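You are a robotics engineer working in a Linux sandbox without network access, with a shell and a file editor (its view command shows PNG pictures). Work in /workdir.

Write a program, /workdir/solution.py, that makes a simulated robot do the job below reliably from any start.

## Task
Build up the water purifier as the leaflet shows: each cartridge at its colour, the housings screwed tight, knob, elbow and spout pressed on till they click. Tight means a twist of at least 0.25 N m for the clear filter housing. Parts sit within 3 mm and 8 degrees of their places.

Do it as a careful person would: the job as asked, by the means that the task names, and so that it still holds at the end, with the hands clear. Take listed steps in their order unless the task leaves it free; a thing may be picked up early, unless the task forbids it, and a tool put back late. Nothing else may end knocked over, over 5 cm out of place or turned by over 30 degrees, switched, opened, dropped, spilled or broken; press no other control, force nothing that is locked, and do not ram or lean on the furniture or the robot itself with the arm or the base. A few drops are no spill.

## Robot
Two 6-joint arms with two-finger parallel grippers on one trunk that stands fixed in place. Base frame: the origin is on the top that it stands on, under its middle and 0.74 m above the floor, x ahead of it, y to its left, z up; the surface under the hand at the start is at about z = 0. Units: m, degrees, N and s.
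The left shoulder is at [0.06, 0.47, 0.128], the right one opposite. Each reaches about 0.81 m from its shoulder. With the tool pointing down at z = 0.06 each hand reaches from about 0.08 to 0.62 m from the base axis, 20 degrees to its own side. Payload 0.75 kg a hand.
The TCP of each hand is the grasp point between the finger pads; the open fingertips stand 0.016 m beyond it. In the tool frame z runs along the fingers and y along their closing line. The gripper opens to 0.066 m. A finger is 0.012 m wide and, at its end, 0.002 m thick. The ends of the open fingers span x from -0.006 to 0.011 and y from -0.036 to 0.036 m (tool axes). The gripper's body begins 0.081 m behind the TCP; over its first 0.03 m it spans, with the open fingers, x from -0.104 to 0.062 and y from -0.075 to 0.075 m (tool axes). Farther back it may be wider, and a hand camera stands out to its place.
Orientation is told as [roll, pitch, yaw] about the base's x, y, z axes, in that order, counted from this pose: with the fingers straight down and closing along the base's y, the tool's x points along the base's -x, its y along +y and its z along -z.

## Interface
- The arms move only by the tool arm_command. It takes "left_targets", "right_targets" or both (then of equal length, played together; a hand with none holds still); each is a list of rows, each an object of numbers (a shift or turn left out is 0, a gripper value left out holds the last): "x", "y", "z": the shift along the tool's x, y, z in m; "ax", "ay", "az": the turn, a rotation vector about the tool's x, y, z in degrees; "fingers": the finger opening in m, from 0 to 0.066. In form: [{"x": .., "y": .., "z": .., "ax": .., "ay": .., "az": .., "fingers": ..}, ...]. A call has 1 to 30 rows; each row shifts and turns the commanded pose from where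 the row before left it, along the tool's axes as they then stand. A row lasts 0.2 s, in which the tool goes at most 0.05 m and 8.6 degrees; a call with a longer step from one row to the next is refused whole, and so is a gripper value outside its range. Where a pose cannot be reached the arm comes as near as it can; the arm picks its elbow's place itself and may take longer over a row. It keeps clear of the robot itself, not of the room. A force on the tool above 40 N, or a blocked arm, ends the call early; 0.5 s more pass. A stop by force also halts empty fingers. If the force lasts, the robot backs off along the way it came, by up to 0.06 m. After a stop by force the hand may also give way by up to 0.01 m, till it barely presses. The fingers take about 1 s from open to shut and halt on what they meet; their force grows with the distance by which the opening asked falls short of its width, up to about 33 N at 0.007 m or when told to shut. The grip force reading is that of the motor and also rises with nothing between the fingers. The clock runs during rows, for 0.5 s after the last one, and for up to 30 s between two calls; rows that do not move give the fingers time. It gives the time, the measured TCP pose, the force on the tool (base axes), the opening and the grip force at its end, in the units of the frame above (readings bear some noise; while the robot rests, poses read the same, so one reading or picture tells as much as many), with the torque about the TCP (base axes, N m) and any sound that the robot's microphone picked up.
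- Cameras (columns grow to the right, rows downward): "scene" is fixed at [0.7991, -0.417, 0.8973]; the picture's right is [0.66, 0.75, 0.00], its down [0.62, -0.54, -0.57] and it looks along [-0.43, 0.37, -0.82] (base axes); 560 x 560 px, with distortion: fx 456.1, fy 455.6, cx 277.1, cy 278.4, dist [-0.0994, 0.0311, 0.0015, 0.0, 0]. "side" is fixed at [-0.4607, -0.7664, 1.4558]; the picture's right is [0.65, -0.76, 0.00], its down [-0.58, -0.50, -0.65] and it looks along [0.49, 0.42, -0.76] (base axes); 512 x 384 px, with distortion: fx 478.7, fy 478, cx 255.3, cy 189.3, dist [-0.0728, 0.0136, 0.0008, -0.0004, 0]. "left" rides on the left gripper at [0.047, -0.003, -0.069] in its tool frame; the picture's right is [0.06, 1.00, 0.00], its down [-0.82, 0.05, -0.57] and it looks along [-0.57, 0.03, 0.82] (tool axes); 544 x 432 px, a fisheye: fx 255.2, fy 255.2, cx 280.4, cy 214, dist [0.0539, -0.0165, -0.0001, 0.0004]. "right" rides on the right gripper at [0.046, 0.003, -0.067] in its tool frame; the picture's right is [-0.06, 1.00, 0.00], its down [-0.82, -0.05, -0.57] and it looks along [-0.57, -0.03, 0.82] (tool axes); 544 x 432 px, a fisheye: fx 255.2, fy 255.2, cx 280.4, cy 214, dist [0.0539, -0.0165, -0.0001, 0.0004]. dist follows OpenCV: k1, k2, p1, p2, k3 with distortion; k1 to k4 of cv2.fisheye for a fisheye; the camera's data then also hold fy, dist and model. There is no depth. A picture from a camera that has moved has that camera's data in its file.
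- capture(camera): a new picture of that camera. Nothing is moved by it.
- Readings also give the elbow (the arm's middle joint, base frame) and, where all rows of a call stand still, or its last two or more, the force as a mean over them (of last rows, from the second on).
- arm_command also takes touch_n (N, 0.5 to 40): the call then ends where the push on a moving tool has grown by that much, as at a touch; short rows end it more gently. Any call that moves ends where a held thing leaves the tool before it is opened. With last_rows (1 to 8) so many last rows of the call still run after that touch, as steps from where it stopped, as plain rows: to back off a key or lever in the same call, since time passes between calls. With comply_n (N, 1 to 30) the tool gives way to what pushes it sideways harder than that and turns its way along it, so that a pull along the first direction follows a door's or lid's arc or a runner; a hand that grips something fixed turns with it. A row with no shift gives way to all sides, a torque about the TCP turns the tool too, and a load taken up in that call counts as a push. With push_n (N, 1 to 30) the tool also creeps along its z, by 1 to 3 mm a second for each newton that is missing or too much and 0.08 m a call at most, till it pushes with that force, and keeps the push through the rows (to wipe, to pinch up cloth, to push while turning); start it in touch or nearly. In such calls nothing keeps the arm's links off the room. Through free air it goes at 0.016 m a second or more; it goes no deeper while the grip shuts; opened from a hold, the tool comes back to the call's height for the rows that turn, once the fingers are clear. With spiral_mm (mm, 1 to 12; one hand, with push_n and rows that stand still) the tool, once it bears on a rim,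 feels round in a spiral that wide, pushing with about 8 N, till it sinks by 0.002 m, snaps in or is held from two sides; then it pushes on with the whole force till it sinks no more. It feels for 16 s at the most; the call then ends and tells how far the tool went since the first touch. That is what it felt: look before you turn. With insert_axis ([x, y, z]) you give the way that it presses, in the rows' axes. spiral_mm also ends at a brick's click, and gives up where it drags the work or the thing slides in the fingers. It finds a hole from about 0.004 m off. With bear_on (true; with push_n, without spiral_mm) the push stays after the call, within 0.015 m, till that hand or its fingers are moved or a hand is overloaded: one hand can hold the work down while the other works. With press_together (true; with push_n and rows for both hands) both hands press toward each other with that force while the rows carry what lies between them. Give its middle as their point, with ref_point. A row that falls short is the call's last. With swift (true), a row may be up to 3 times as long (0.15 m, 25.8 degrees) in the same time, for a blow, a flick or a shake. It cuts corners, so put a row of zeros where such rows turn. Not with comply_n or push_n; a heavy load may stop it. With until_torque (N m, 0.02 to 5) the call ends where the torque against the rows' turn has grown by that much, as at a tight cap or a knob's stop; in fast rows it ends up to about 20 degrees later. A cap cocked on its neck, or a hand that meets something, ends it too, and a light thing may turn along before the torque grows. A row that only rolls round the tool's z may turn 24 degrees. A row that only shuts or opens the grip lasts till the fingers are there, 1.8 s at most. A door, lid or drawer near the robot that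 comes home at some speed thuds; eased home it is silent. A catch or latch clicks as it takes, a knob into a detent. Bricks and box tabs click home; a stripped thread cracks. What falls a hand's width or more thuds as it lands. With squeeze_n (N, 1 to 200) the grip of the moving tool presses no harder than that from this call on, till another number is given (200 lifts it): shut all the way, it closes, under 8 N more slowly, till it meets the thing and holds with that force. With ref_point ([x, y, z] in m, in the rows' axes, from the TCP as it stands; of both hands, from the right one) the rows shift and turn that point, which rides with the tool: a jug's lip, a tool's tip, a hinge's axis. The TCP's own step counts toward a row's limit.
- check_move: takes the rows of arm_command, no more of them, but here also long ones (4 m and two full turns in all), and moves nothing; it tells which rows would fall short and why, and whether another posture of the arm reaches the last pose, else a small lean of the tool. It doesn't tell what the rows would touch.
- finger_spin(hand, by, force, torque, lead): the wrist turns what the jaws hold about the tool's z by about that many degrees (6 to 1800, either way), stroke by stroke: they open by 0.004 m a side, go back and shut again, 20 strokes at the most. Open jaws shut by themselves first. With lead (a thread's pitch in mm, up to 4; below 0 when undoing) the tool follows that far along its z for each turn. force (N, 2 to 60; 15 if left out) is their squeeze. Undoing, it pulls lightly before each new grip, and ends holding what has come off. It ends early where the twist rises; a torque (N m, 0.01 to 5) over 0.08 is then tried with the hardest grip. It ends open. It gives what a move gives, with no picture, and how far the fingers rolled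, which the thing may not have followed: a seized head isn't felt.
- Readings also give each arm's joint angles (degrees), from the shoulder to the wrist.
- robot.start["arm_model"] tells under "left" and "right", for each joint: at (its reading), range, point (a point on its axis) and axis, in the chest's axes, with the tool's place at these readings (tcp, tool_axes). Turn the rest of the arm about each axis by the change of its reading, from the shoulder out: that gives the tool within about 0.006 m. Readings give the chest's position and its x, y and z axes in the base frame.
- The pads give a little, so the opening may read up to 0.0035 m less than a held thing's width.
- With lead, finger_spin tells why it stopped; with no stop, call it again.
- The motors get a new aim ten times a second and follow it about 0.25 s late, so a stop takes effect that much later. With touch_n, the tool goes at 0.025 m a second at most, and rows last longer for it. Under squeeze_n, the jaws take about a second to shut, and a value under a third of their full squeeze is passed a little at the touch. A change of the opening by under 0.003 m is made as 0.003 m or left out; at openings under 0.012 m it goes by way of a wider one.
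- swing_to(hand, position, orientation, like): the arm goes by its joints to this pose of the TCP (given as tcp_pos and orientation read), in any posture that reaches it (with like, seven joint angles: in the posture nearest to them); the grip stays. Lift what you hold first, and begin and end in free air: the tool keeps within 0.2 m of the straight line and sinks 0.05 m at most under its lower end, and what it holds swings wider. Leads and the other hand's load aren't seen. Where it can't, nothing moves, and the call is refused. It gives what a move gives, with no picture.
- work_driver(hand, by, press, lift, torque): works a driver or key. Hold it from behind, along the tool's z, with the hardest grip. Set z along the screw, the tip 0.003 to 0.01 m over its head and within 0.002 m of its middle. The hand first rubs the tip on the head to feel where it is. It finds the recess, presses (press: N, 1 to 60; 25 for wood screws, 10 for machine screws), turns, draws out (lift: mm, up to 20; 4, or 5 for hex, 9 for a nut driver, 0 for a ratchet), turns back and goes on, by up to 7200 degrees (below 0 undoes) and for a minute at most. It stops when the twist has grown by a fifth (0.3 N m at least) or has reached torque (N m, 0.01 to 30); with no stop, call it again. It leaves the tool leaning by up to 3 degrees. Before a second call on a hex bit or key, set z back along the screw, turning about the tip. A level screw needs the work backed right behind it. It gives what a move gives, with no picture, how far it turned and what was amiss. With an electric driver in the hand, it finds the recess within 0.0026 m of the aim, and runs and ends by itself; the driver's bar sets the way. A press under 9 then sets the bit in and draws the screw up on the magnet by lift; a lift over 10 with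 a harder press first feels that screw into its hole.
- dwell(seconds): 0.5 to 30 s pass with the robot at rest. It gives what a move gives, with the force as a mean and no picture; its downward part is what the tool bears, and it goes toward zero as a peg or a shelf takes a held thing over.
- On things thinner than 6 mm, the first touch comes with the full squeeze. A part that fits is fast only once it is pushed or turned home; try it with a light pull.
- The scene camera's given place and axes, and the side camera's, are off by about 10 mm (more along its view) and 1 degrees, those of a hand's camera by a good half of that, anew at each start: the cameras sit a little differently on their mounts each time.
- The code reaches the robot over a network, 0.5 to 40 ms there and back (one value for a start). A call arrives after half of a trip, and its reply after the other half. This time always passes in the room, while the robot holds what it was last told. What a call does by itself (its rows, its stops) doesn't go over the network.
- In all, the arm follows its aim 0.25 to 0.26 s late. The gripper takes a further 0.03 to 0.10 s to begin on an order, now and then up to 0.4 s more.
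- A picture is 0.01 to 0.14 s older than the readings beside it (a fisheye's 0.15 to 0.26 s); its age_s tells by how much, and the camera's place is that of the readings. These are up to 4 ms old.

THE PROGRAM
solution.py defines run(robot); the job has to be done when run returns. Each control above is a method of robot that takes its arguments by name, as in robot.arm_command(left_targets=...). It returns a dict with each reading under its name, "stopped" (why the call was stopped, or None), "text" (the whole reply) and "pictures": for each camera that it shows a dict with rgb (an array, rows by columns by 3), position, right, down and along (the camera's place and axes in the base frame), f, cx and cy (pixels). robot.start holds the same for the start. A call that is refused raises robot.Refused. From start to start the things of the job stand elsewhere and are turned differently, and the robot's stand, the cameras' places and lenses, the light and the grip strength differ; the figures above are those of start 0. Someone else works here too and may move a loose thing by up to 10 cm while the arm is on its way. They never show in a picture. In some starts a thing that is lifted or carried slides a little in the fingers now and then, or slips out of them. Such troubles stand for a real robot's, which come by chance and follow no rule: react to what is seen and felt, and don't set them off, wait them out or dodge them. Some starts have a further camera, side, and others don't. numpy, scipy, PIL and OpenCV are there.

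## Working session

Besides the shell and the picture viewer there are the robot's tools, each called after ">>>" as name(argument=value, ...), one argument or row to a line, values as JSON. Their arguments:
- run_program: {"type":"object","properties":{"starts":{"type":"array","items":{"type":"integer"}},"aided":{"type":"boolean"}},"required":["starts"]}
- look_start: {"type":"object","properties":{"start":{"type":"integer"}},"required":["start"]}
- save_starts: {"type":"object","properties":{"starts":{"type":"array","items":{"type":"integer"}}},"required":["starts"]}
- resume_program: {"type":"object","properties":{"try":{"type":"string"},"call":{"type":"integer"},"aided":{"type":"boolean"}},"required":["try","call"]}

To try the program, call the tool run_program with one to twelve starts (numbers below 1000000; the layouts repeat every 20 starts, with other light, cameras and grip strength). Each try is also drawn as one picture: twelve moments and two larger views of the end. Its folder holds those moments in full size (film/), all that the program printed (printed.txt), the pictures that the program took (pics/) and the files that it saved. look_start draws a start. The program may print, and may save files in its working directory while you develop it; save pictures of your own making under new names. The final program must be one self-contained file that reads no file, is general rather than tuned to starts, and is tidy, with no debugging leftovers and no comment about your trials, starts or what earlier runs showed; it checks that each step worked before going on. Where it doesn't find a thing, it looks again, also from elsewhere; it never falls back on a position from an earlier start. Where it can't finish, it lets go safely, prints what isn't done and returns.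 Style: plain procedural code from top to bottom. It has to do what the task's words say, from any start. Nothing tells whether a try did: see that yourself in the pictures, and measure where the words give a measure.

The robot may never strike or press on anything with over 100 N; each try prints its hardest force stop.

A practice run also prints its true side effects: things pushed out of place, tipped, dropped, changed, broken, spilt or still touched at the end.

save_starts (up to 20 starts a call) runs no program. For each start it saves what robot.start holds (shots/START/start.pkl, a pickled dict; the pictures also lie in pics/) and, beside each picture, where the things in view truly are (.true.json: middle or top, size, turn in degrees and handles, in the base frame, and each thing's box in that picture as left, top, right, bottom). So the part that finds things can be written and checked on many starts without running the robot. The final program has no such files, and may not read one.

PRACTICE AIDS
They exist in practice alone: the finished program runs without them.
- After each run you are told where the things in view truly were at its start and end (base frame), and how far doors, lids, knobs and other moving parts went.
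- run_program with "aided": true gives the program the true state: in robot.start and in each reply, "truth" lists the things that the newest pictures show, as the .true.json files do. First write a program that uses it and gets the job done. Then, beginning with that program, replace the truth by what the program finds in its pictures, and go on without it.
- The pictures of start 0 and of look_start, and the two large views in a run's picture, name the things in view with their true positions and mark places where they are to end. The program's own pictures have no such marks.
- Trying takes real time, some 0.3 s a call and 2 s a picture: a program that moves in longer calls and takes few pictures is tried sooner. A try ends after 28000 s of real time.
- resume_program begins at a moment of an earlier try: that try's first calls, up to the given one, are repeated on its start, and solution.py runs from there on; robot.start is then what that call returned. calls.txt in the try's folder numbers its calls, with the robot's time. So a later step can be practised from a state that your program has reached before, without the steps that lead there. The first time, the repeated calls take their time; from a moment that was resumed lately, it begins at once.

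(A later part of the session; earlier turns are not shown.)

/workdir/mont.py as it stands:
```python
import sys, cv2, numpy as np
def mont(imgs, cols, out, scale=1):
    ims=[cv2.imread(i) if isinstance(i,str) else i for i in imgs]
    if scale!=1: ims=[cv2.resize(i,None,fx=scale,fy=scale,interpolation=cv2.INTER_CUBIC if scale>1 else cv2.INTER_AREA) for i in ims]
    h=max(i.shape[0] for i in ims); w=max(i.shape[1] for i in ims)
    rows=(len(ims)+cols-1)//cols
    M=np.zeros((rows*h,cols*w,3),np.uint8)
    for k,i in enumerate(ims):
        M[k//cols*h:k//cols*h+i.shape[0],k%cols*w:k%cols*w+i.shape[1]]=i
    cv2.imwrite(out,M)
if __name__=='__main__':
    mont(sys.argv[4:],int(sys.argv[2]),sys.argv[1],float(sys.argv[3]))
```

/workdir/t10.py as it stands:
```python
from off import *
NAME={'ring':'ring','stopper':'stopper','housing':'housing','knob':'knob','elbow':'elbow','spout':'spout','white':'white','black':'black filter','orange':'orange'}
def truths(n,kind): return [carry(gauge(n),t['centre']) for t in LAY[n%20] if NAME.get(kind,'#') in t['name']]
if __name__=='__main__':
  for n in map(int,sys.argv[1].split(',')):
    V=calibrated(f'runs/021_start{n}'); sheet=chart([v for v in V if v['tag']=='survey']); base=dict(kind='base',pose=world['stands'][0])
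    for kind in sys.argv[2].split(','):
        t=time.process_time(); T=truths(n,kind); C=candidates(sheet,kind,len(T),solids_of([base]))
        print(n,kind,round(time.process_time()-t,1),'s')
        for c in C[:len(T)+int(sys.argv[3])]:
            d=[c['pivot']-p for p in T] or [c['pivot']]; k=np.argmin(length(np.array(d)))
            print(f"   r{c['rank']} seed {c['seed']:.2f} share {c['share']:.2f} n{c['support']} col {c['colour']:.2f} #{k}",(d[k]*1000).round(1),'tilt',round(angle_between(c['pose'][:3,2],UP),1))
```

View /workdir/v/a.png

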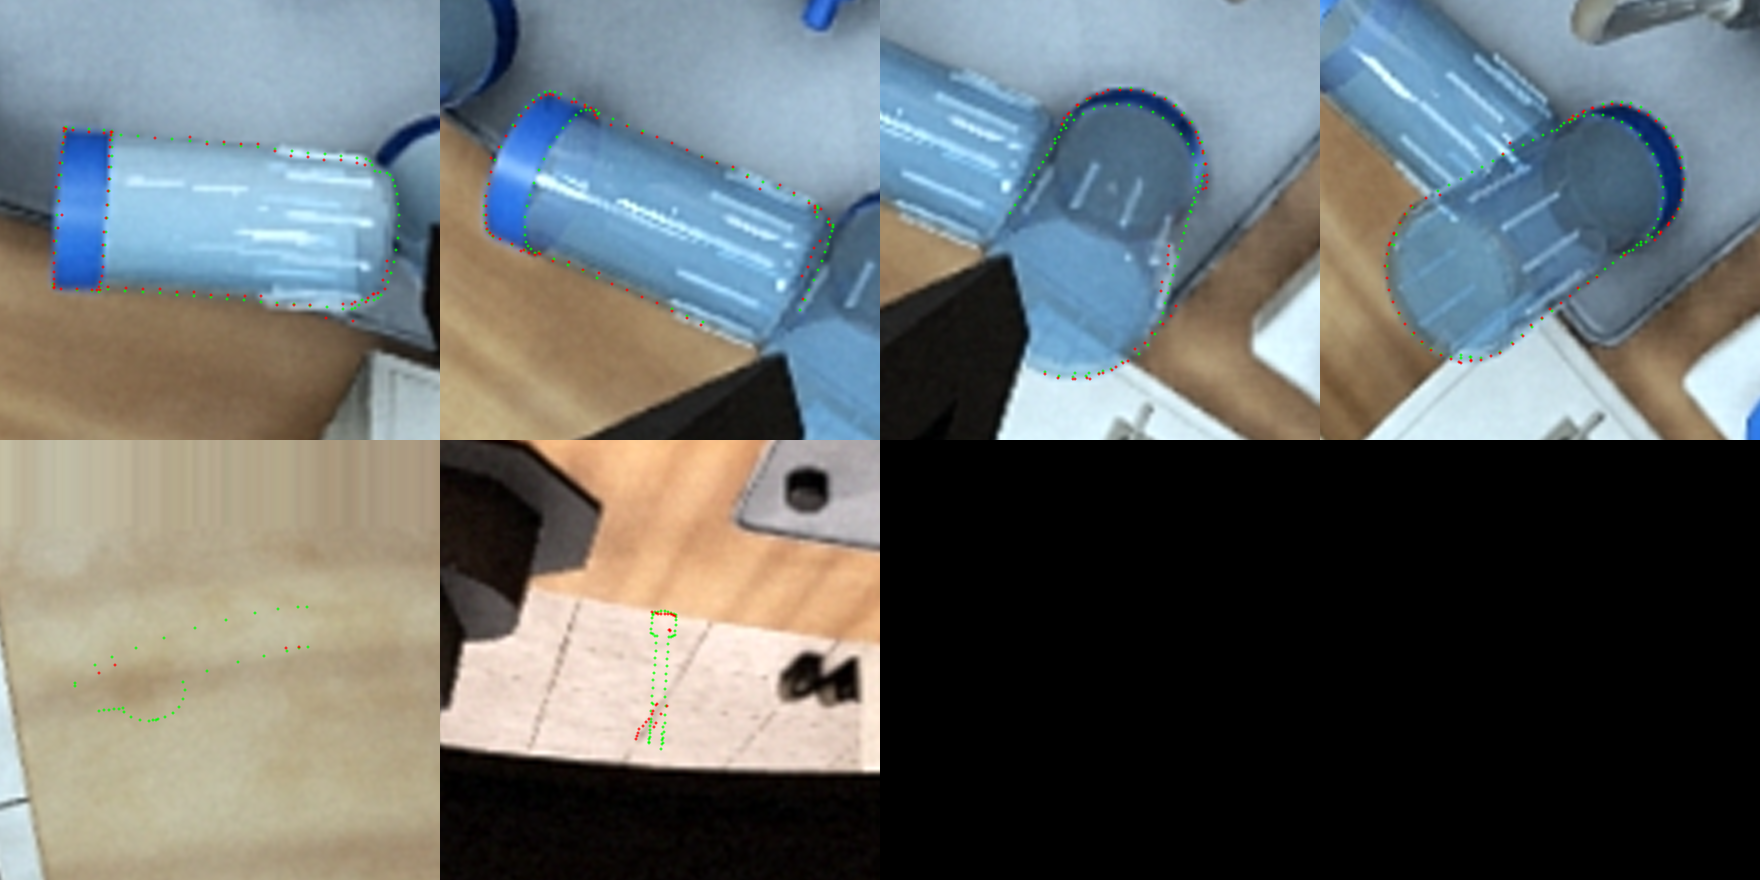

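```bash
cd /workdir && wc -l src/*.py off.py t8.py t10.py lib2.py && cat src/a_arm.py
```

```text
  200 src/a_arm.py
   95 src/b_shapes.py
  306 src/c_eye.py
  121 src/d_find.py
   42 src/dev0.py
   50 off.py
   23 t8.py
   12 t10.py
  178 lib2.py
 1027 total
"""Builds up the three-stage water purifier in the order of its leaflet."""
import itertools

import cv2
import numpy as np
from scipy.optimize import least_squares

HANDS = ("left", "right")
UP = np.array([0.0, 0.0, 1.0])
FINGERS_DOWN = np.diag([-1.0, 1.0, -1.0])
WIDE_OPEN, FINGERTIP = 0.066, 0.016

# What the program knows while it runs: the robot, its last reply, the arms' calibration and aims, the things found.
world = {}


class Trouble(Exception):
    """A step did not go as planned."""


# ---------------------------------------------------------------- frames

def spin(vector):
    """Rotation matrix of a rotation vector in degrees."""
    return cv2.Rodrigues(np.radians(np.asarray(vector, float)))[0]


def spin_of(axes):
    """Rotation vector in degrees of a rotation matrix."""
    return np.degrees(cv2.Rodrigues(np.ascontiguousarray(axes))[0].ravel())


def about_y(angle):
    return spin([0, angle, 0])


def about_z(angle):
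    return spin([0, 0, angle])


def frame(position=(0, 0, 0), axes=None):
    pose = np.eye(4)
    pose[:3, 3] = position
    if axes is not None:
        pose[:3, :3] = axes
    return pose


def invert(pose):
    return frame(-pose[:3, :3].T @ pose[:3, 3], pose[:3, :3].T)


def carry(pose, points):
    return np.asarray(points, float) @ pose[:3, :3].T + pose[:3, 3]


def shifted(pose, shift):
    return frame(pose[:3, 3] + shift, pose[:3, :3])


def flat_pose(x, y, yaw, z=0.0):
    return frame([x, y, z], about_z(yaw))


def blend(start, end, share):
    turn = spin_of(start[:3, :3].T @ end[:3, :3])
    return frame(start[:3, 3] + share * (end[:3, 3] - start[:3, 3]), start[:3, :3] @ spin(share * turn))


def length(vectors):
    return np.linalg.norm(vectors, axis=-1)


def unit(vectors):
    return vectors / (length(vectors)[..., None] + 1e-12)


def bearing(vector):
    return np.degrees(np.arctan2(vector[1], vector[0]))


def angle_between(a, b):
    return np.degrees(np.arctan2(length(np.cross(a, b)), np.dot(a, b)))


def wrap(angle):
    return (angle + 180) % 360 - 180


# ---------------------------------------------------------------- the arms

SHOULDER = {"left": np.array([0.06, 0.47, 0.128]), "right": np.array([0.06, -0.47, 0.128])}
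UPPER_ARM, FOREARM, HAND = np.array([0.0596, 0.0, 0.3]), 0.3, 0.2
JOINT_LOW, JOINT_HIGH = np.array([-130, -95, 14, -150, 14, -168]), np.array([130, 66, 165, 150, 122, 168])
STIFFNESS = np.array([43, 265, 227, 10.4, 37, 10.4])       # N m per radian
FRICTION = np.array([0.15, 0.5, 0.42, 0.15, 0.22, 0.18])   # degrees by which a moving joint trails its aim

# An arm's calibration: joint offsets, shift and lean of its foot, shift and turn of its camera (degrees and m).
OFFSETS, FOOT_SHIFT, FOOT_LEAN, EYE_SHIFT, EYE_TURN = slice(0, 6), slice(6, 9), slice(9, 11), slice(11, 14), slice(14, 17)
CALIBRATION_SPREAD = np.array([2, .3, .3, 4, 2, 1.5, .004, .004, .002, .25, .25, .004, .004, .004, .5, .5, .5])


def nominal_pose(hand, q):
    upper = about_z(q[0]) @ about_y(q[1])
    fore = upper @ about_y(q[2])
    axes = fore @ about_z(q[3]) @ about_y(q[4]) @ about_z(q[5])
    return frame(SHOULDER[hand] + upper @ UPPER_ARM + FOREARM * fore[:, 2] + HAND * axes[:, 2], axes)


def nominal_joints(hand, pose):
    wrist = pose[:3, 3] - HAND * pose[:3, 2] - SHOULDER[hand]
    span, upper = length(wrist), length(UPPER_ARM)
    if not 0.05 < span < upper + FOREARM:
        return None
    crook = np.degrees(np.arctan2(UPPER_ARM[0], UPPER_ARM[2]))
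    lean = np.degrees(np.arctan2(length(wrist[:2]), wrist[2])
                      - np.arccos((upper ** 2 + span ** 2 - FOREARM ** 2) / (2 * upper * span)))
    bend = np.degrees(np.arccos((span ** 2 - upper ** 2 - FOREARM ** 2) / (2 * upper * FOREARM)))
    m = (about_z(bearing(wrist)) @ about_y(lean + bend)).T @ pose[:3, :3]
    hand_angles = np.arctan2([m[1, 2], np.hypot(m[0, 2], m[1, 2]), m[2, 1]], [m[0, 2], m[2, 2], -m[2, 0]])
    return np.array([bearing(wrist), lean - crook, bend + crook, *np.degrees(hand_angles)])


def foot_pose(hand, calibration):
    lean = spin([*calibration[FOOT_LEAN], 0])
    return frame(SHOULDER[hand] + calibration[FOOT_SHIFT] - lean @ SHOULDER[hand], lean)


def pose_at(hand, q):
    """The true pose of the tool at true joint angles."""
    return foot_pose(hand, world["calibration"][hand]) @ nominal_pose(hand, q)


def joints_for(hand, pose):
    """True joint angles for a true pose of the tool, or None."""
    return nominal_joints(hand, invert(foot_pose(hand, world["calibration"][hand])) @ pose)


def easy_joints(hand, pose):
    """As joints_for, but only well inside the joints' ranges."""
    q = joints_for(hand, pose)
    return q if q is not None and np.all(q > JOINT_LOW) and np.all(q < JOINT_HIGH) and q[2] > 27 else None


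def read_pose(hand):
    roll, pitch, yaw = world["reply"][hand + "_orientation"]
    return frame(world["reply"][hand + "_tcp_pos"], about_z(yaw) @ about_y(pitch) @ spin([roll, 0, 0]) @ FINGERS_DOWN)


def read_joints(hand):
    return nominal_joints(hand, read_pose(hand))


def joints(hand):
    return read_joints(hand) + world["calibration"][hand][OFFSETS]


def tool(hand):
    return pose_at(hand, joints(hand))


def finger_gap(hand):
    return world["reply"][hand + "_finger_gap"]


def sag(q):
    """By how much the joints' aims must be raised against the arm's weight."""
    upper, fore, hand = np.sin(np.radians([q[1] + 11.3, q[1] + q[2], q[1] + q[2] + q[4] * np.cos(np.radians(q[3]))]))
    return np.array([0, -0.8 * upper - 0.6 * fore - 0.15 * hand, -0.45 * fore - 0.15 * hand, 0, -0.15 * hand, 0])


def motor_angles(hand, q):
    return q - world["calibration"][hand][OFFSETS] + sag(q)


def leaning(hand, point, tilt=0.0, roll=0.0, swerve=0.0):
    """Tool axes that point down and by tilt away from the shoulder."""
    return about_z(bearing(point - SHOULDER[hand]) + swerve) @ about_y(-tilt) @ about_z(roll) @ FINGERS_DOWN


# ---------------------------------------------------------------- moving

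def call(name, **arguments):
    """One call of the robot. It keeps the reply and what was heard."""
    reply = getattr(world["robot"], name)(**arguments)
    world["reply"] = reply
    if reply.get("heard"):
        world["heard"].append(str(reply["heard"]))
    return reply


def swing_joints(hand, q):
    motors = motor_angles(hand, q)
    pose = nominal_pose(hand, motors)
    m = pose[:3, :3] @ FINGERS_DOWN
    angles = np.degrees([np.arctan2(m[2, 1], m[2, 2]), -np.arcsin(np.clip(m[2, 0], -1, 1)), np.arctan2(m[1, 0], m[0, 0])])
    like = np.insert(motors * ([-1, 1, 1, -1, 1, -1] if hand == "left" else 1), 2, 0)
    reply = call("swing_to", hand=hand, position=pose[:3, 3].tolist(), orientation=angles.tolist(), like=like.tolist())
    world["aim"][hand] = q
    return reply
```

```bash
cd /workdir && cat src/b_shapes.py src/c_eye.py
```

```text
# ---------------------------------------------------------------- shapes
# Every thing is a list of cylinders (start, end, radius, tint) in its own frame, z up as it is fitted.

def upright(low, high, radius, tint, x=0.0, y=0.0):
    return (x, y, low), (x, y, high), radius, tint


def tube(points, radius, tint):
    return [(tuple(a), tuple(b), radius, tint) for a, b in zip(points, points[1:])]


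def circle(radius, count, first=0, last=360):
    angles = np.radians(np.linspace(first, last, count))
    return radius * np.stack([np.cos(angles), np.sin(angles), 0 * angles], 1)


SLAB = np.array([0.135, 0.066, 0.030])     # half length, half width and height of the purifier's base
BOSSES = [(-0.088, 0.028), (0.0, 0.028), (0.088, 0.028)]
BOSS_TOP = 0.0435
INLET, STEM, OUTLET = (-0.11, -0.044), (0.0, -0.044), (0.11, -0.044)
PORT_TOP = 0.044

RING_RADIUS, RING_WALL = 0.026, 0.0022
CARTRIDGES = ("white", "black", "orange")

SHAPES = {
    "base": [upright(SLAB[2], BOSS_TOP, 0.0233, "blue", *at) for at in BOSSES]
    + [upright(BOSS_TOP, 0.058, 0.006, None, *at) for at in BOSSES]
    + [upright(SLAB[2], PORT_TOP, 0.0095, None, *at) for at in (INLET, OUTLET)]
    + [upright(SLAB[2], 0.046, 0.0035, None, *STEM)],
    "ring": tube(circle(RING_RADIUS * 1.0086, 25), RING_WALL, "red"),
    "stopper": [upright(0, 0.008, 0.0065, "blue"), upright(0.008, 0.018, 0.016, "blue")],
    "housing": [upright(0, 0.016, 0.028, "blue"), upright(0.016, 0.106, 0.027, "clear"), upright(0.106, 0.114, 0.023, "clear")],
    "knob": [upright(0, 0.019, 0.014, "black")],
    "elbow": [upright(0, 0.014, 0.005, "blue"), upright(0.014, 0.036, 0.009, "blue"),
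              ((0, 0, 0.0275), (0, -0.025, 0.0275), 0.0063, "blue"), ((0, -0.025, 0.0275), (0, -0.028, 0.0275), 0.006, None)],
    "spout": [upright(0, 0.014, 0.005, None), upright(0.014, 0.028, 0.009, "steel"), upright(0.028, 0.101, 0.0045, "steel")]
    + tube(circle(0.0245, 7, 0, 180)[:, [2, 0, 1]] + [0, -0.0245, 0.101], 0.0045, "steel"),
    "holder": [upright(0, 0.014, 0.011, "black")],
}
for colour in CARTRIDGES:
    SHAPES[colour] = [upright(0, 0.085, 0.019, colour), upright(-0.0002, 0.0852, 0.007, "hole")]

# How things lie when they are loose: their turn from upright, their origin's height, and how many bearings to try.
STANDING, ON_HEAD = np.eye(3), about_y(180)
POSTURES = {
    "ring": [(STANDING, height, 1) for height in (0.0095, 0.002, 0.03, 0.042)],
    "stopper": [(STANDING, 0, 1), (about_y(37), 0.004, 8), (about_y(90), 0.016, 8), (ON_HEAD, 0.018, 1)],
    "housing": [(STANDING, 0, 1), (about_y(90), 0.028, 24), (ON_HEAD, 0.114, 1)],
    "knob": [(STANDING, 0, 1), (about_y(90), 0.014, 8)],
    "elbow": [(STANDING, 0, 12), (about_y(90), 0.009, 12), (about_y(-90), 0.009, 12)],
    "spout": [(STANDING, 0.007, 24), (about_y(90), 0.007, 36), (about_y(-90), 0.007, 36)],
    "holder": [(STANDING, 0, 1)],
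    **{colour: [(STANDING, 0, 1), (about_y(90), 0.019, 24)] for colour in CARTRIDGES},
}


def middle_of(kind):
    ends = np.reshape([c[:2] for c in SHAPES[kind]], (-1, 3))
    return (ends.min(0) + ends.max(0)) / 2


def solids(shape, pose):
    """The cylinders of a shape at a pose, as arrays."""
    start, end = carry(pose, [c[0] for c in shape]), carry(pose, [c[1] for c in shape])
    return {"start": start, "axis": unit(end - start), "length": length(end - start),
            "radius": np.array([c[2] for c in shape]), "tint": np.array([str(c[3]) for c in shape], object)}


def joined(groups):
    return {key: np.concatenate([group[key] for group in groups]) for key in groups[0]}


def ray_hits(origin, rays, group):
    """For each ray and cylinder the distance at which the ray enters it, or infinity."""
    away = origin - group["start"]
    height, slope = np.sum(away * group["axis"], 1), rays @ group["axis"].T
    a = np.maximum(1 - slope ** 2, 1e-9)
    b = rays @ away.T - height * slope
    square = b * b - a * (np.sum(away ** 2, 1) - height ** 2 - group["radius"] ** 2)
    root, slope = np.sqrt(np.maximum(square, 0)), np.where(np.abs(slope) < 1e-9, 1e-9, slope)
    first, second = -height / slope, (group["length"] - height) / slope
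    enter = np.maximum((-b - root) / a, np.minimum(first, second))
    leave = np.minimum((-b + root) / a, np.maximum(first, second))
    return np.where((square > 0) & (enter < leave) & (leave > 0), enter, np.inf)


def distances(points, group):
    """For each point and cylinder how far the point is outside it; below zero it is inside."""
    height = points @ group["axis"].T - np.sum(group["start"] * group["axis"], 1)
    square = np.sum(points ** 2, 1)[:, None] - 2 * points @ group["start"].T + np.sum(group["start"] ** 2, 1) - height ** 2
    beside, beyond = np.sqrt(np.maximum(square, 0)) - group["radius"], np.maximum(-height, height - group["length"])
    return np.minimum(np.maximum(beside, beyond), 0) + np.hypot(np.maximum(beside, 0), np.maximum(beyond, 0))


# ---------------------------------------------------------------- the hand cameras

def mount_of(hand, picture):
    """The camera's given place on the tool."""
    left, _, right = np.linalg.svd(np.stack([picture["right"], picture["down"], picture["along"]], 1))
    return invert(read_pose(hand)) @ frame(picture["position"], left @ right)


def true_mount(hand, calibration):
    mount = world["mount"][hand]
    return frame(mount[:3, 3] + calibration[EYE_SHIFT], spin(calibration[EYE_TURN]) @ mount[:3, :3])


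def eye_pose(view, calibration=None):
    hand = view["hand"]
    calibration = world["calibration"][hand] if calibration is None else calibration
    return (foot_pose(hand, calibration) @ nominal_pose(hand, view["joints"] + calibration[OFFSETS])
            @ true_mount(hand, calibration))


def project(lens, eye, points):
    local = (points - eye[:3, 3]) @ eye[:3, :3]
    off_axis = np.hypot(local[..., 0], local[..., 1]) + 1e-12
    angle = np.minimum(np.arctan2(off_axis, local[..., 2]), 1.7)
    scale = angle * np.polyval([*lens["dist"][::-1], 1], angle ** 2) / off_axis
    return np.stack([lens["f"] * scale * local[..., 0] + lens["cx"], lens["fy"] * scale * local[..., 1] + lens["cy"]], -1)


def sample(image, pixels):
    """The image's values at pixels given as rows by columns by 2."""
    pixels = pixels.astype(np.float32)
    return cv2.remap(image, pixels[..., 0], pixels[..., 1], cv2.INTER_LINEAR, borderMode=cv2.BORDER_CONSTANT)


def finger_section(depth, gap):
    """The x and y ranges of one finger at this z of the tool."""
    back = FINGERTIP - depth
    return ((max(-0.002 - 0.45 * back, -0.028), min(0.010 + 0.37 * back, 0.033)),
            (gap / 2, gap / 2 + min(0.002 + 0.38 * back, 0.025)))


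def open_field(hand, lens, gap):
    """Where the picture shows the room, and neither the fingers nor the dark corners."""
    field = np.zeros(lens["rgb"].shape[:2], np.uint8)
    cv2.circle(field, (int(lens["cx"]), int(lens["cy"])), int(1.07 * lens["f"]), 1, -1)
    field[:3], field[-45:], field[:, :3], field[:, -3:] = 0, 0, 0, 0
    eye = true_mount(hand, world["calibration"][hand])
    for side, depth in itertools.product((-1, 1), np.arange(FINGERTIP, -0.075, -0.008)):
        corners = [(x, side * y, z) for z in (depth, depth - 0.008) for xs, ys in [finger_section(z, gap)]
                   for x in np.linspace(*xs, 4) for y in np.linspace(*ys, 3)]
        cv2.fillConvexPoly(field, cv2.convexHull(project(lens, eye, np.array(corners)).astype(np.int32)), 0)
    return cv2.erode(field, np.ones((7, 7), np.uint8)).astype(np.float32)


def view_of(hand, picture):
    return {"hand": hand, "joints": read_joints(hand), "lens": picture, "maps": {},
            "field": open_field(hand, picture, finger_gap(hand))}


def look(hand):
    call("dwell", seconds=0.5)
    return view_of(hand, world["robot"].capture(camera=hand)["pictures"][hand])


def balanced(view):
    """The picture without the camera's colour cast, scaled so that its usual brightness is 160."""
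    if "balanced" not in view["maps"]:
        picture = view["lens"]["rgb"].astype(np.float32) * world["white"][view["hand"]].astype(np.float32)
        usual = np.median(picture[::4, ::4, 1][view["field"][::4, ::4] > 0])
        view["maps"]["balanced"] = picture * np.float32(np.clip(160 / max(usual, 1), 0.7, 1.6))
    return view["maps"]["balanced"]


def standing_out(view):
    """How much each pixel differs from the background around it."""
    picture = np.clip(balanced(view) * 0.8, 0, 255).astype(np.uint8)
    difference = cv2.GaussianBlur(picture.astype(np.float32) - cv2.medianBlur(picture, 51), (0, 0), 0.8)
    return np.abs(difference[..., 1]) + 1.5 * np.abs(difference[..., 2] - difference[..., 0])


def contrast_map(view, tint):
    """A picture that is brighter on things of this tint than around them."""
    if tint not in view["maps"]:
        red, green, blue = np.moveaxis(balanced(view), 2, 0)
        recipe = {"blue": lambda: 0.55 * blue - red, "clear": lambda: 1.5 * (0.9 * blue - red), "red": lambda: red - green,
                  "orange": lambda: 0.7 * red - blue, "white": lambda: blue, "slab": lambda: blue, "green": lambda: green,
                  "black": lambda: -np.maximum(red, blue), "hole": lambda: -red,
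                  "steel": lambda: 60 * np.tanh(standing_out(view) / 30)}
        view["maps"][tint] = np.ascontiguousarray(recipe[tint](), np.float32)
    return view["maps"][tint]


def ramp(values, low, high):
    return np.clip((values - low) / (high - low), 0, 1)


def likeness_map(view, tint):
    """From 0 to 1, how much each pixel looks like this tint."""
    if ("like", tint) not in view["maps"]:
        red, green, blue = np.moveaxis(balanced(view), 2, 0)
        cool, ruddy, yellow = ((a - b) / (a + b + 20) for a, b in ((blue, red), (red, green), (green, blue)))
        grey, bright = ramp(np.abs(cool), 0.16, 0.09), view["lens"]["rgb"][..., 1]
        recipe = {"blue": lambda: ramp(cool, 0.2, 0.36), "clear": lambda: ramp(cool, 0.07, 0.14),
                  "red": lambda: ramp(ruddy, 0.14, 0.26) * ramp(yellow, 0.16, 0.08),
                  "orange": lambda: ramp(cool, -0.3, -0.42) * ramp(yellow, 0.1, 0.2) * ramp(red, 70, 110),
                  "white": lambda: np.maximum(ramp(green, 175, 215), ramp(bright, 235.0, 250.0)) * grey,
                  "black": lambda: ramp(np.maximum(red, blue), 125, 90), "hole": lambda: ramp(red, 110, 60),
                  "steel": lambda: ramp(contrast_map(view, "steel"), 15, 40),
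                  "wood": lambda: ramp(cool, -0.08, -0.14) * ramp(cool, -0.48, -0.4) * ramp(yellow, 0.02, 0.06)}
        view["maps"]["like", tint] = np.ascontiguousarray(recipe[tint](), np.float32)
    return view["maps"]["like", tint]


# ---------------------------------------------------------------- fitting outlines

def cylinder_outline(eye, start, axis, size, radius, bore):
    """Points on a cylinder's outline as seen from the eye, with the outline's direction and the way out."""
    height = np.dot(eye - start, axis)
    toward = eye - start - height * axis
    edge = np.arccos(min(1.0, radius / (length(toward) + 1e-9)))
    first = unit(toward)
    second = np.cross(axis, first)
    rows = []
    if edge > 0.3 and not bore:
        count = int(size / 0.006 + 0.7)
        for side in (-edge, edge):
            out = np.cos(side) * first + np.sin(side) * second
            rows += [(start + (k + 0.5) / count * size * axis + radius * out, axis, out) for k in range(count)]
    if radius > 0.0046:
        count = int(12 + radius / 0.001)
        angles = ((np.arange(count) + 0.5) / count - 0.5) * 2 * np.pi
        outs = np.outer(np.cos(angles), first) + np.outer(np.sin(angles), second)
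        for level, sign, faces_eye in ((0, -1, height < 0), (size, 1, height > size)):
            shown = outs[np.full(count, faces_eye) if bore else (np.abs(angles) > edge) == faces_eye]
            rows += zip(start + level * axis + radius * shown, np.cross(axis, shown), shown + sign * axis)
    return rows


def slab_outline(eye, pose):
    """The top edges of the base that stand against the table."""
    rows = []
    for side, sign in itertools.product((0, 1), (-1, 1)):
        out, along = sign * pose[:3, side], pose[:3, 1 - side]
        middle = pose[:3, 3] + SLAB[side] * out + (SLAB[2] - 0.001) * pose[:3, 2]
        if np.dot(eye - middle, out) < 0:
            rows += [(middle + step * along, along, out + pose[:3, 2])
                     for step in np.arange(0.012 - SLAB[1 - side], SLAB[1 - side] - 0.011, 0.012)]
    return rows


def outline(view, kind, pose, others=None):
    """The visible outline of a thing: points, pixels, outward normals in the picture and tints."""
    eye, lens, own = eye_pose(view), view["lens"], solids(SHAPES[kind], pose)
    rows, tints = [], []
    for start, axis, size, radius, tint in zip(*own.values()):
        found = cylinder_outline(eye[:3, 3], start, axis, size, radius, tint == "hole") if tint != "None" else []
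        rows, tints = rows + found, tints + [tint] * len(found)
    if kind == "base":
        found = slab_outline(eye[:3, 3], pose)
        rows, tints = rows + found, tints + ["slab"] * len(found)
    (points, along, out), tints = np.moveaxis(np.array(rows), 1, 0), np.array(tints, object)
    sight = points - eye[:3, 3]
    across = unit(np.cross(along, sight))
    across *= np.sign(np.sum(across * out, 1))[:, None]
    scene = own if others is None else joined([own, others])
    hits = ray_hits(eye[:3, 3], unit(sight + 0.0012 * across), scene)
    hidden = hits.min(1) < length(sight) - 0.002
    merged = np.isfinite(hits.min(1)) & (scene["tint"][hits.argmin(1)] == tints)
    pixels = project(lens, eye, points)
    way = unit(project(lens, eye, points + 1e-4 * along) - pixels)
    normals = np.stack([way[:, 1], -way[:, 0]], 1)
    normals *= np.sign(np.sum(normals * (project(lens, eye, points + 1e-4 * across) - pixels), 1))[:, None]
    keep = ~hidden & ~merged & (sample(view["field"], pixels[None])[0] > 0.99)
    return points[keep], pixels[keep], normals[keep], tints[keep]


def find_edges(view, pixels, normals, tints, reach):
    """How far along each normal the thing's edge lies, and whether there is a clear one."""
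    steps = np.arange(-reach - 1.5, reach + 1.51, 0.5)
    offsets, clear = np.zeros(len(pixels)), np.zeros(len(pixels), bool)
    for tint in set(tints):
        chosen = tints == tint
        profile = sample(contrast_map(view, tint), pixels[chosen, None] + steps[:, None] * normals[chosen, None])
        drop = profile[:, :-4] - profile[:, 4:]
        peaks = drop[:, 1:-1] * (drop[:, 1:-1] >= drop[:, :-2]) * (drop[:, 1:-1] >= drop[:, 2:])
        best, line = np.argmax(peaks * (1 - 0.4 * (steps[3:-3] / reach) ** 2), 1), np.arange(len(drop))
        before, peak, after = (drop[line, best + k] for k in range(3))
        offsets[chosen] = steps[3 + best] + np.clip((before - after) / np.minimum(before - 2 * peak + after, -1e-6), -2, 2) / 4
        clear[chosen] = peaks[line, best] > 16
    if len(pixels):
        beyond = sample(contrast_map(view, "green"), (pixels + (offsets + 3)[:, None] * normals)[None])[0]
        clear &= (beyond > 30) | (tints == "hole")
    return offsets, clear


def nudged(pose, change, pivot):
    """The pose after a small shift (m) and turn (degrees) about the pivot."""
    turn = spin(change[3:6])
    return frame(pivot + change[:3] + turn @ (pose[:3, 3] - pivot), turn @ pose[:3, :3])


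def fit(kind, pose, views, spread, reaches=(8, 5, 3, 2, 2), others=None, axes=np.eye(3)):
    """Moves a thing's outline onto the edges in the views. The spread, along and about the axes, holds it back.

    Gives the pose, the share of the outline that lies on edges, the number of such points and the fit's information."""
    both = np.kron(np.eye(2), axes)
    prior = np.zeros((8, 8))
    prior[:6, :6], prior[6:, 6:] = both @ np.diag(np.asarray(spread, float) ** -2) @ both.T, np.eye(2) / 0.5 ** 2
    middle, total = middle_of(kind), np.zeros(8)
    for reach in reaches:
        pivot, rows, offsets, shown = carry(pose, middle), [np.zeros((0, 8))], [np.zeros(0)], 0
        for view in views:
            points, pixels, normals, tints = outline(view, kind, pose, others) if in_sight(view, pivot) else ([],) * 4
            if len(points):
                offset, clear = find_edges(view, pixels, normals, tints, reach)
                moved = project(view["lens"], eye_pose(view), points[:, None] + 1e-5 * np.eye(3))
                pull = np.sum((moved - pixels[:, None]) * normals[:, None], 2) / 1e-5
                row = np.column_stack([pull, np.radians(np.cross(points - pivot, pull)), tints != "slab", tints == "slab"])
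                rows, offsets, shown = rows + [row[clear]], offsets + [offset[clear]], shown + len(points)
        rows, offsets, change = np.concatenate(rows), np.concatenate(offsets), np.zeros(8)
        for scale in (reach / 2, reach / 3, reach / 4, reach / 4):
            weighed = rows.T / (1 + ((offsets - rows @ change) / scale) ** 2) / (2 * scale) ** 2
            change = np.linalg.solve(weighed @ rows + prior, weighed @ offsets - prior @ total)
        pose = nudged(pose, change, pivot)
        total[:6] += change[:6]
    support = int(np.sum(np.abs(offsets - rows @ change) < 1.1))
    information = np.linalg.inv(np.linalg.inv(weighed @ rows + prior)[:6, :6])
    return {"pose": pose, "share": support / max(shown, 1), "support": support, "information": information, "pivot": pivot}


def in_sight(view, point):
    eye = eye_pose(view)
    return angle_between(point - eye[:3, 3], eye[:3, 2]) < 72


def slid_into_place(view, kind, pose, reach):
    """The pose after the shift across the picture that lays the outline best on edges."""
    points, pixels, normals, tints = outline(view, kind, pose)
    if len(points) < 10:
        return pose
    steps = np.arange(-reach, reach + 1, 2.0)
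    shifts, score = np.stack(np.meshgrid(steps, steps), -1).reshape(-1, 1, 2), 0
    for tint in set(tints):
        smooth, chosen = cv2.GaussianBlur(contrast_map(view, tint), (0, 0), 2), tints == tint
        inside, outside = (sample(smooth, pixels[chosen] + shifts + side * normals[chosen]) for side in (-3, 3))
        score = score + np.clip(inside - outside, 0, 100).sum(1)
    eye, middle = eye_pose(view), points.mean(0)
    moved = project(view["lens"], eye, middle + 1e-3 * np.eye(3)) - project(view["lens"], eye, middle)
    return shifted(pose, 1e-3 * np.linalg.pinv(moved.T) @ shifts[np.argmax(score), 0])


# ---------------------------------------------------------------- calibrating the arms on the base

def note_white(view, pose):
    """Takes the camera's colour cast from the white top of the base."""
    spots = carry(pose, [(x, -0.015, SLAB[2]) for x in np.linspace(-0.12, 0.12, 25)])
    pixels = project(view["lens"], eye_pose(view), spots)[None]
    colours = sample(view["lens"]["rgb"], pixels)[0].astype(float)
    usable = (sample(view["field"], pixels)[0] > 0.99) & (colours.max(1) < 245) & (colours.min(1) > 120)
    casts = world["casts"][view["hand"]]
    casts.extend(colours[usable, 1:2] / colours[usable])
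    world["white"][view["hand"]] = np.median(casts, 0)


def sight_base(view):
    """Notes how the base stands to the camera in this view, if it shows clearly."""
    guess = slid_into_place(view, "base", world["stands"][-1], 44)
    found = fit("base", guess, [view], [0.03, 0.03, 0.03, 10, 10, 10], (12, 10, 8, 5, 3, 2, 2))
    if found["share"] > 0.7 and found["support"] > 70:
        to_eye = invert(eye_pose(view))
        note_white(view, found["pose"])
        both = np.kron(np.eye(2), to_eye[:3, :3])
        covariance = both @ np.linalg.inv(found["information"]) @ both.T + np.diag([1e-4] * 3 + [0.04] * 3) ** 2
        world["sightings"].append({"view": {key: view[key] for key in ("hand", "joints")}, "stand": len(world["stands"]) - 1,
                                   "pose": to_eye @ found["pose"], "pivot": carry(invert(found["pose"]), found["pivot"]),
                                   "weight": np.linalg.cholesky(np.linalg.inv(covariance)).T})
    return found


def calibrate():
    """Finds both arms' calibration, and where the base stood, from all sightings."""
    size = len(CALIBRATION_SPREAD)

    def unpack(x):
        return ({hand: x[k * size:(k + 1) * size] * CALIBRATION_SPREAD for k, hand in enumerate(HANDS)},
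                [flat_pose(*stand) for stand in x[2 * size:].reshape(-1, 3) * [0.01, 0.01, 1]])

    def misfit(x):
        calibration, stands = unpack(x)
        rows = [x[:2 * size]]
        for seen in world["sightings"]:
            pose = invert(eye_pose(seen["view"], calibration[seen["view"]["hand"]])) @ stands[seen["stand"]]
            rows.append(seen["weight"] @ np.concatenate([carry(pose, seen["pivot"]) - carry(seen["pose"], seen["pivot"]),
                                                         spin_of(pose[:3, :3] @ seen["pose"][:3, :3].T)]))
        return np.concatenate(rows)

    x = np.concatenate([world["calibration"][hand] / CALIBRATION_SPREAD for hand in HANDS]
                       + [[100 * stand[0, 3], 100 * stand[1, 3], bearing(stand[:, 0])] for stand in world["stands"]])
    x = least_squares(misfit, x, max_nfev=8).x
    solution = least_squares(misfit, x, loss="cauchy", f_scale=3, max_nfev=8)
    old, (world["calibration"], world["stands"]) = world["calibration"], unpack(solution.x)
    for hand in world["aim"]:
        world["aim"][hand] = world["aim"][hand] + (world["calibration"][hand] - old[hand])[OFFSETS]
    return solution
```

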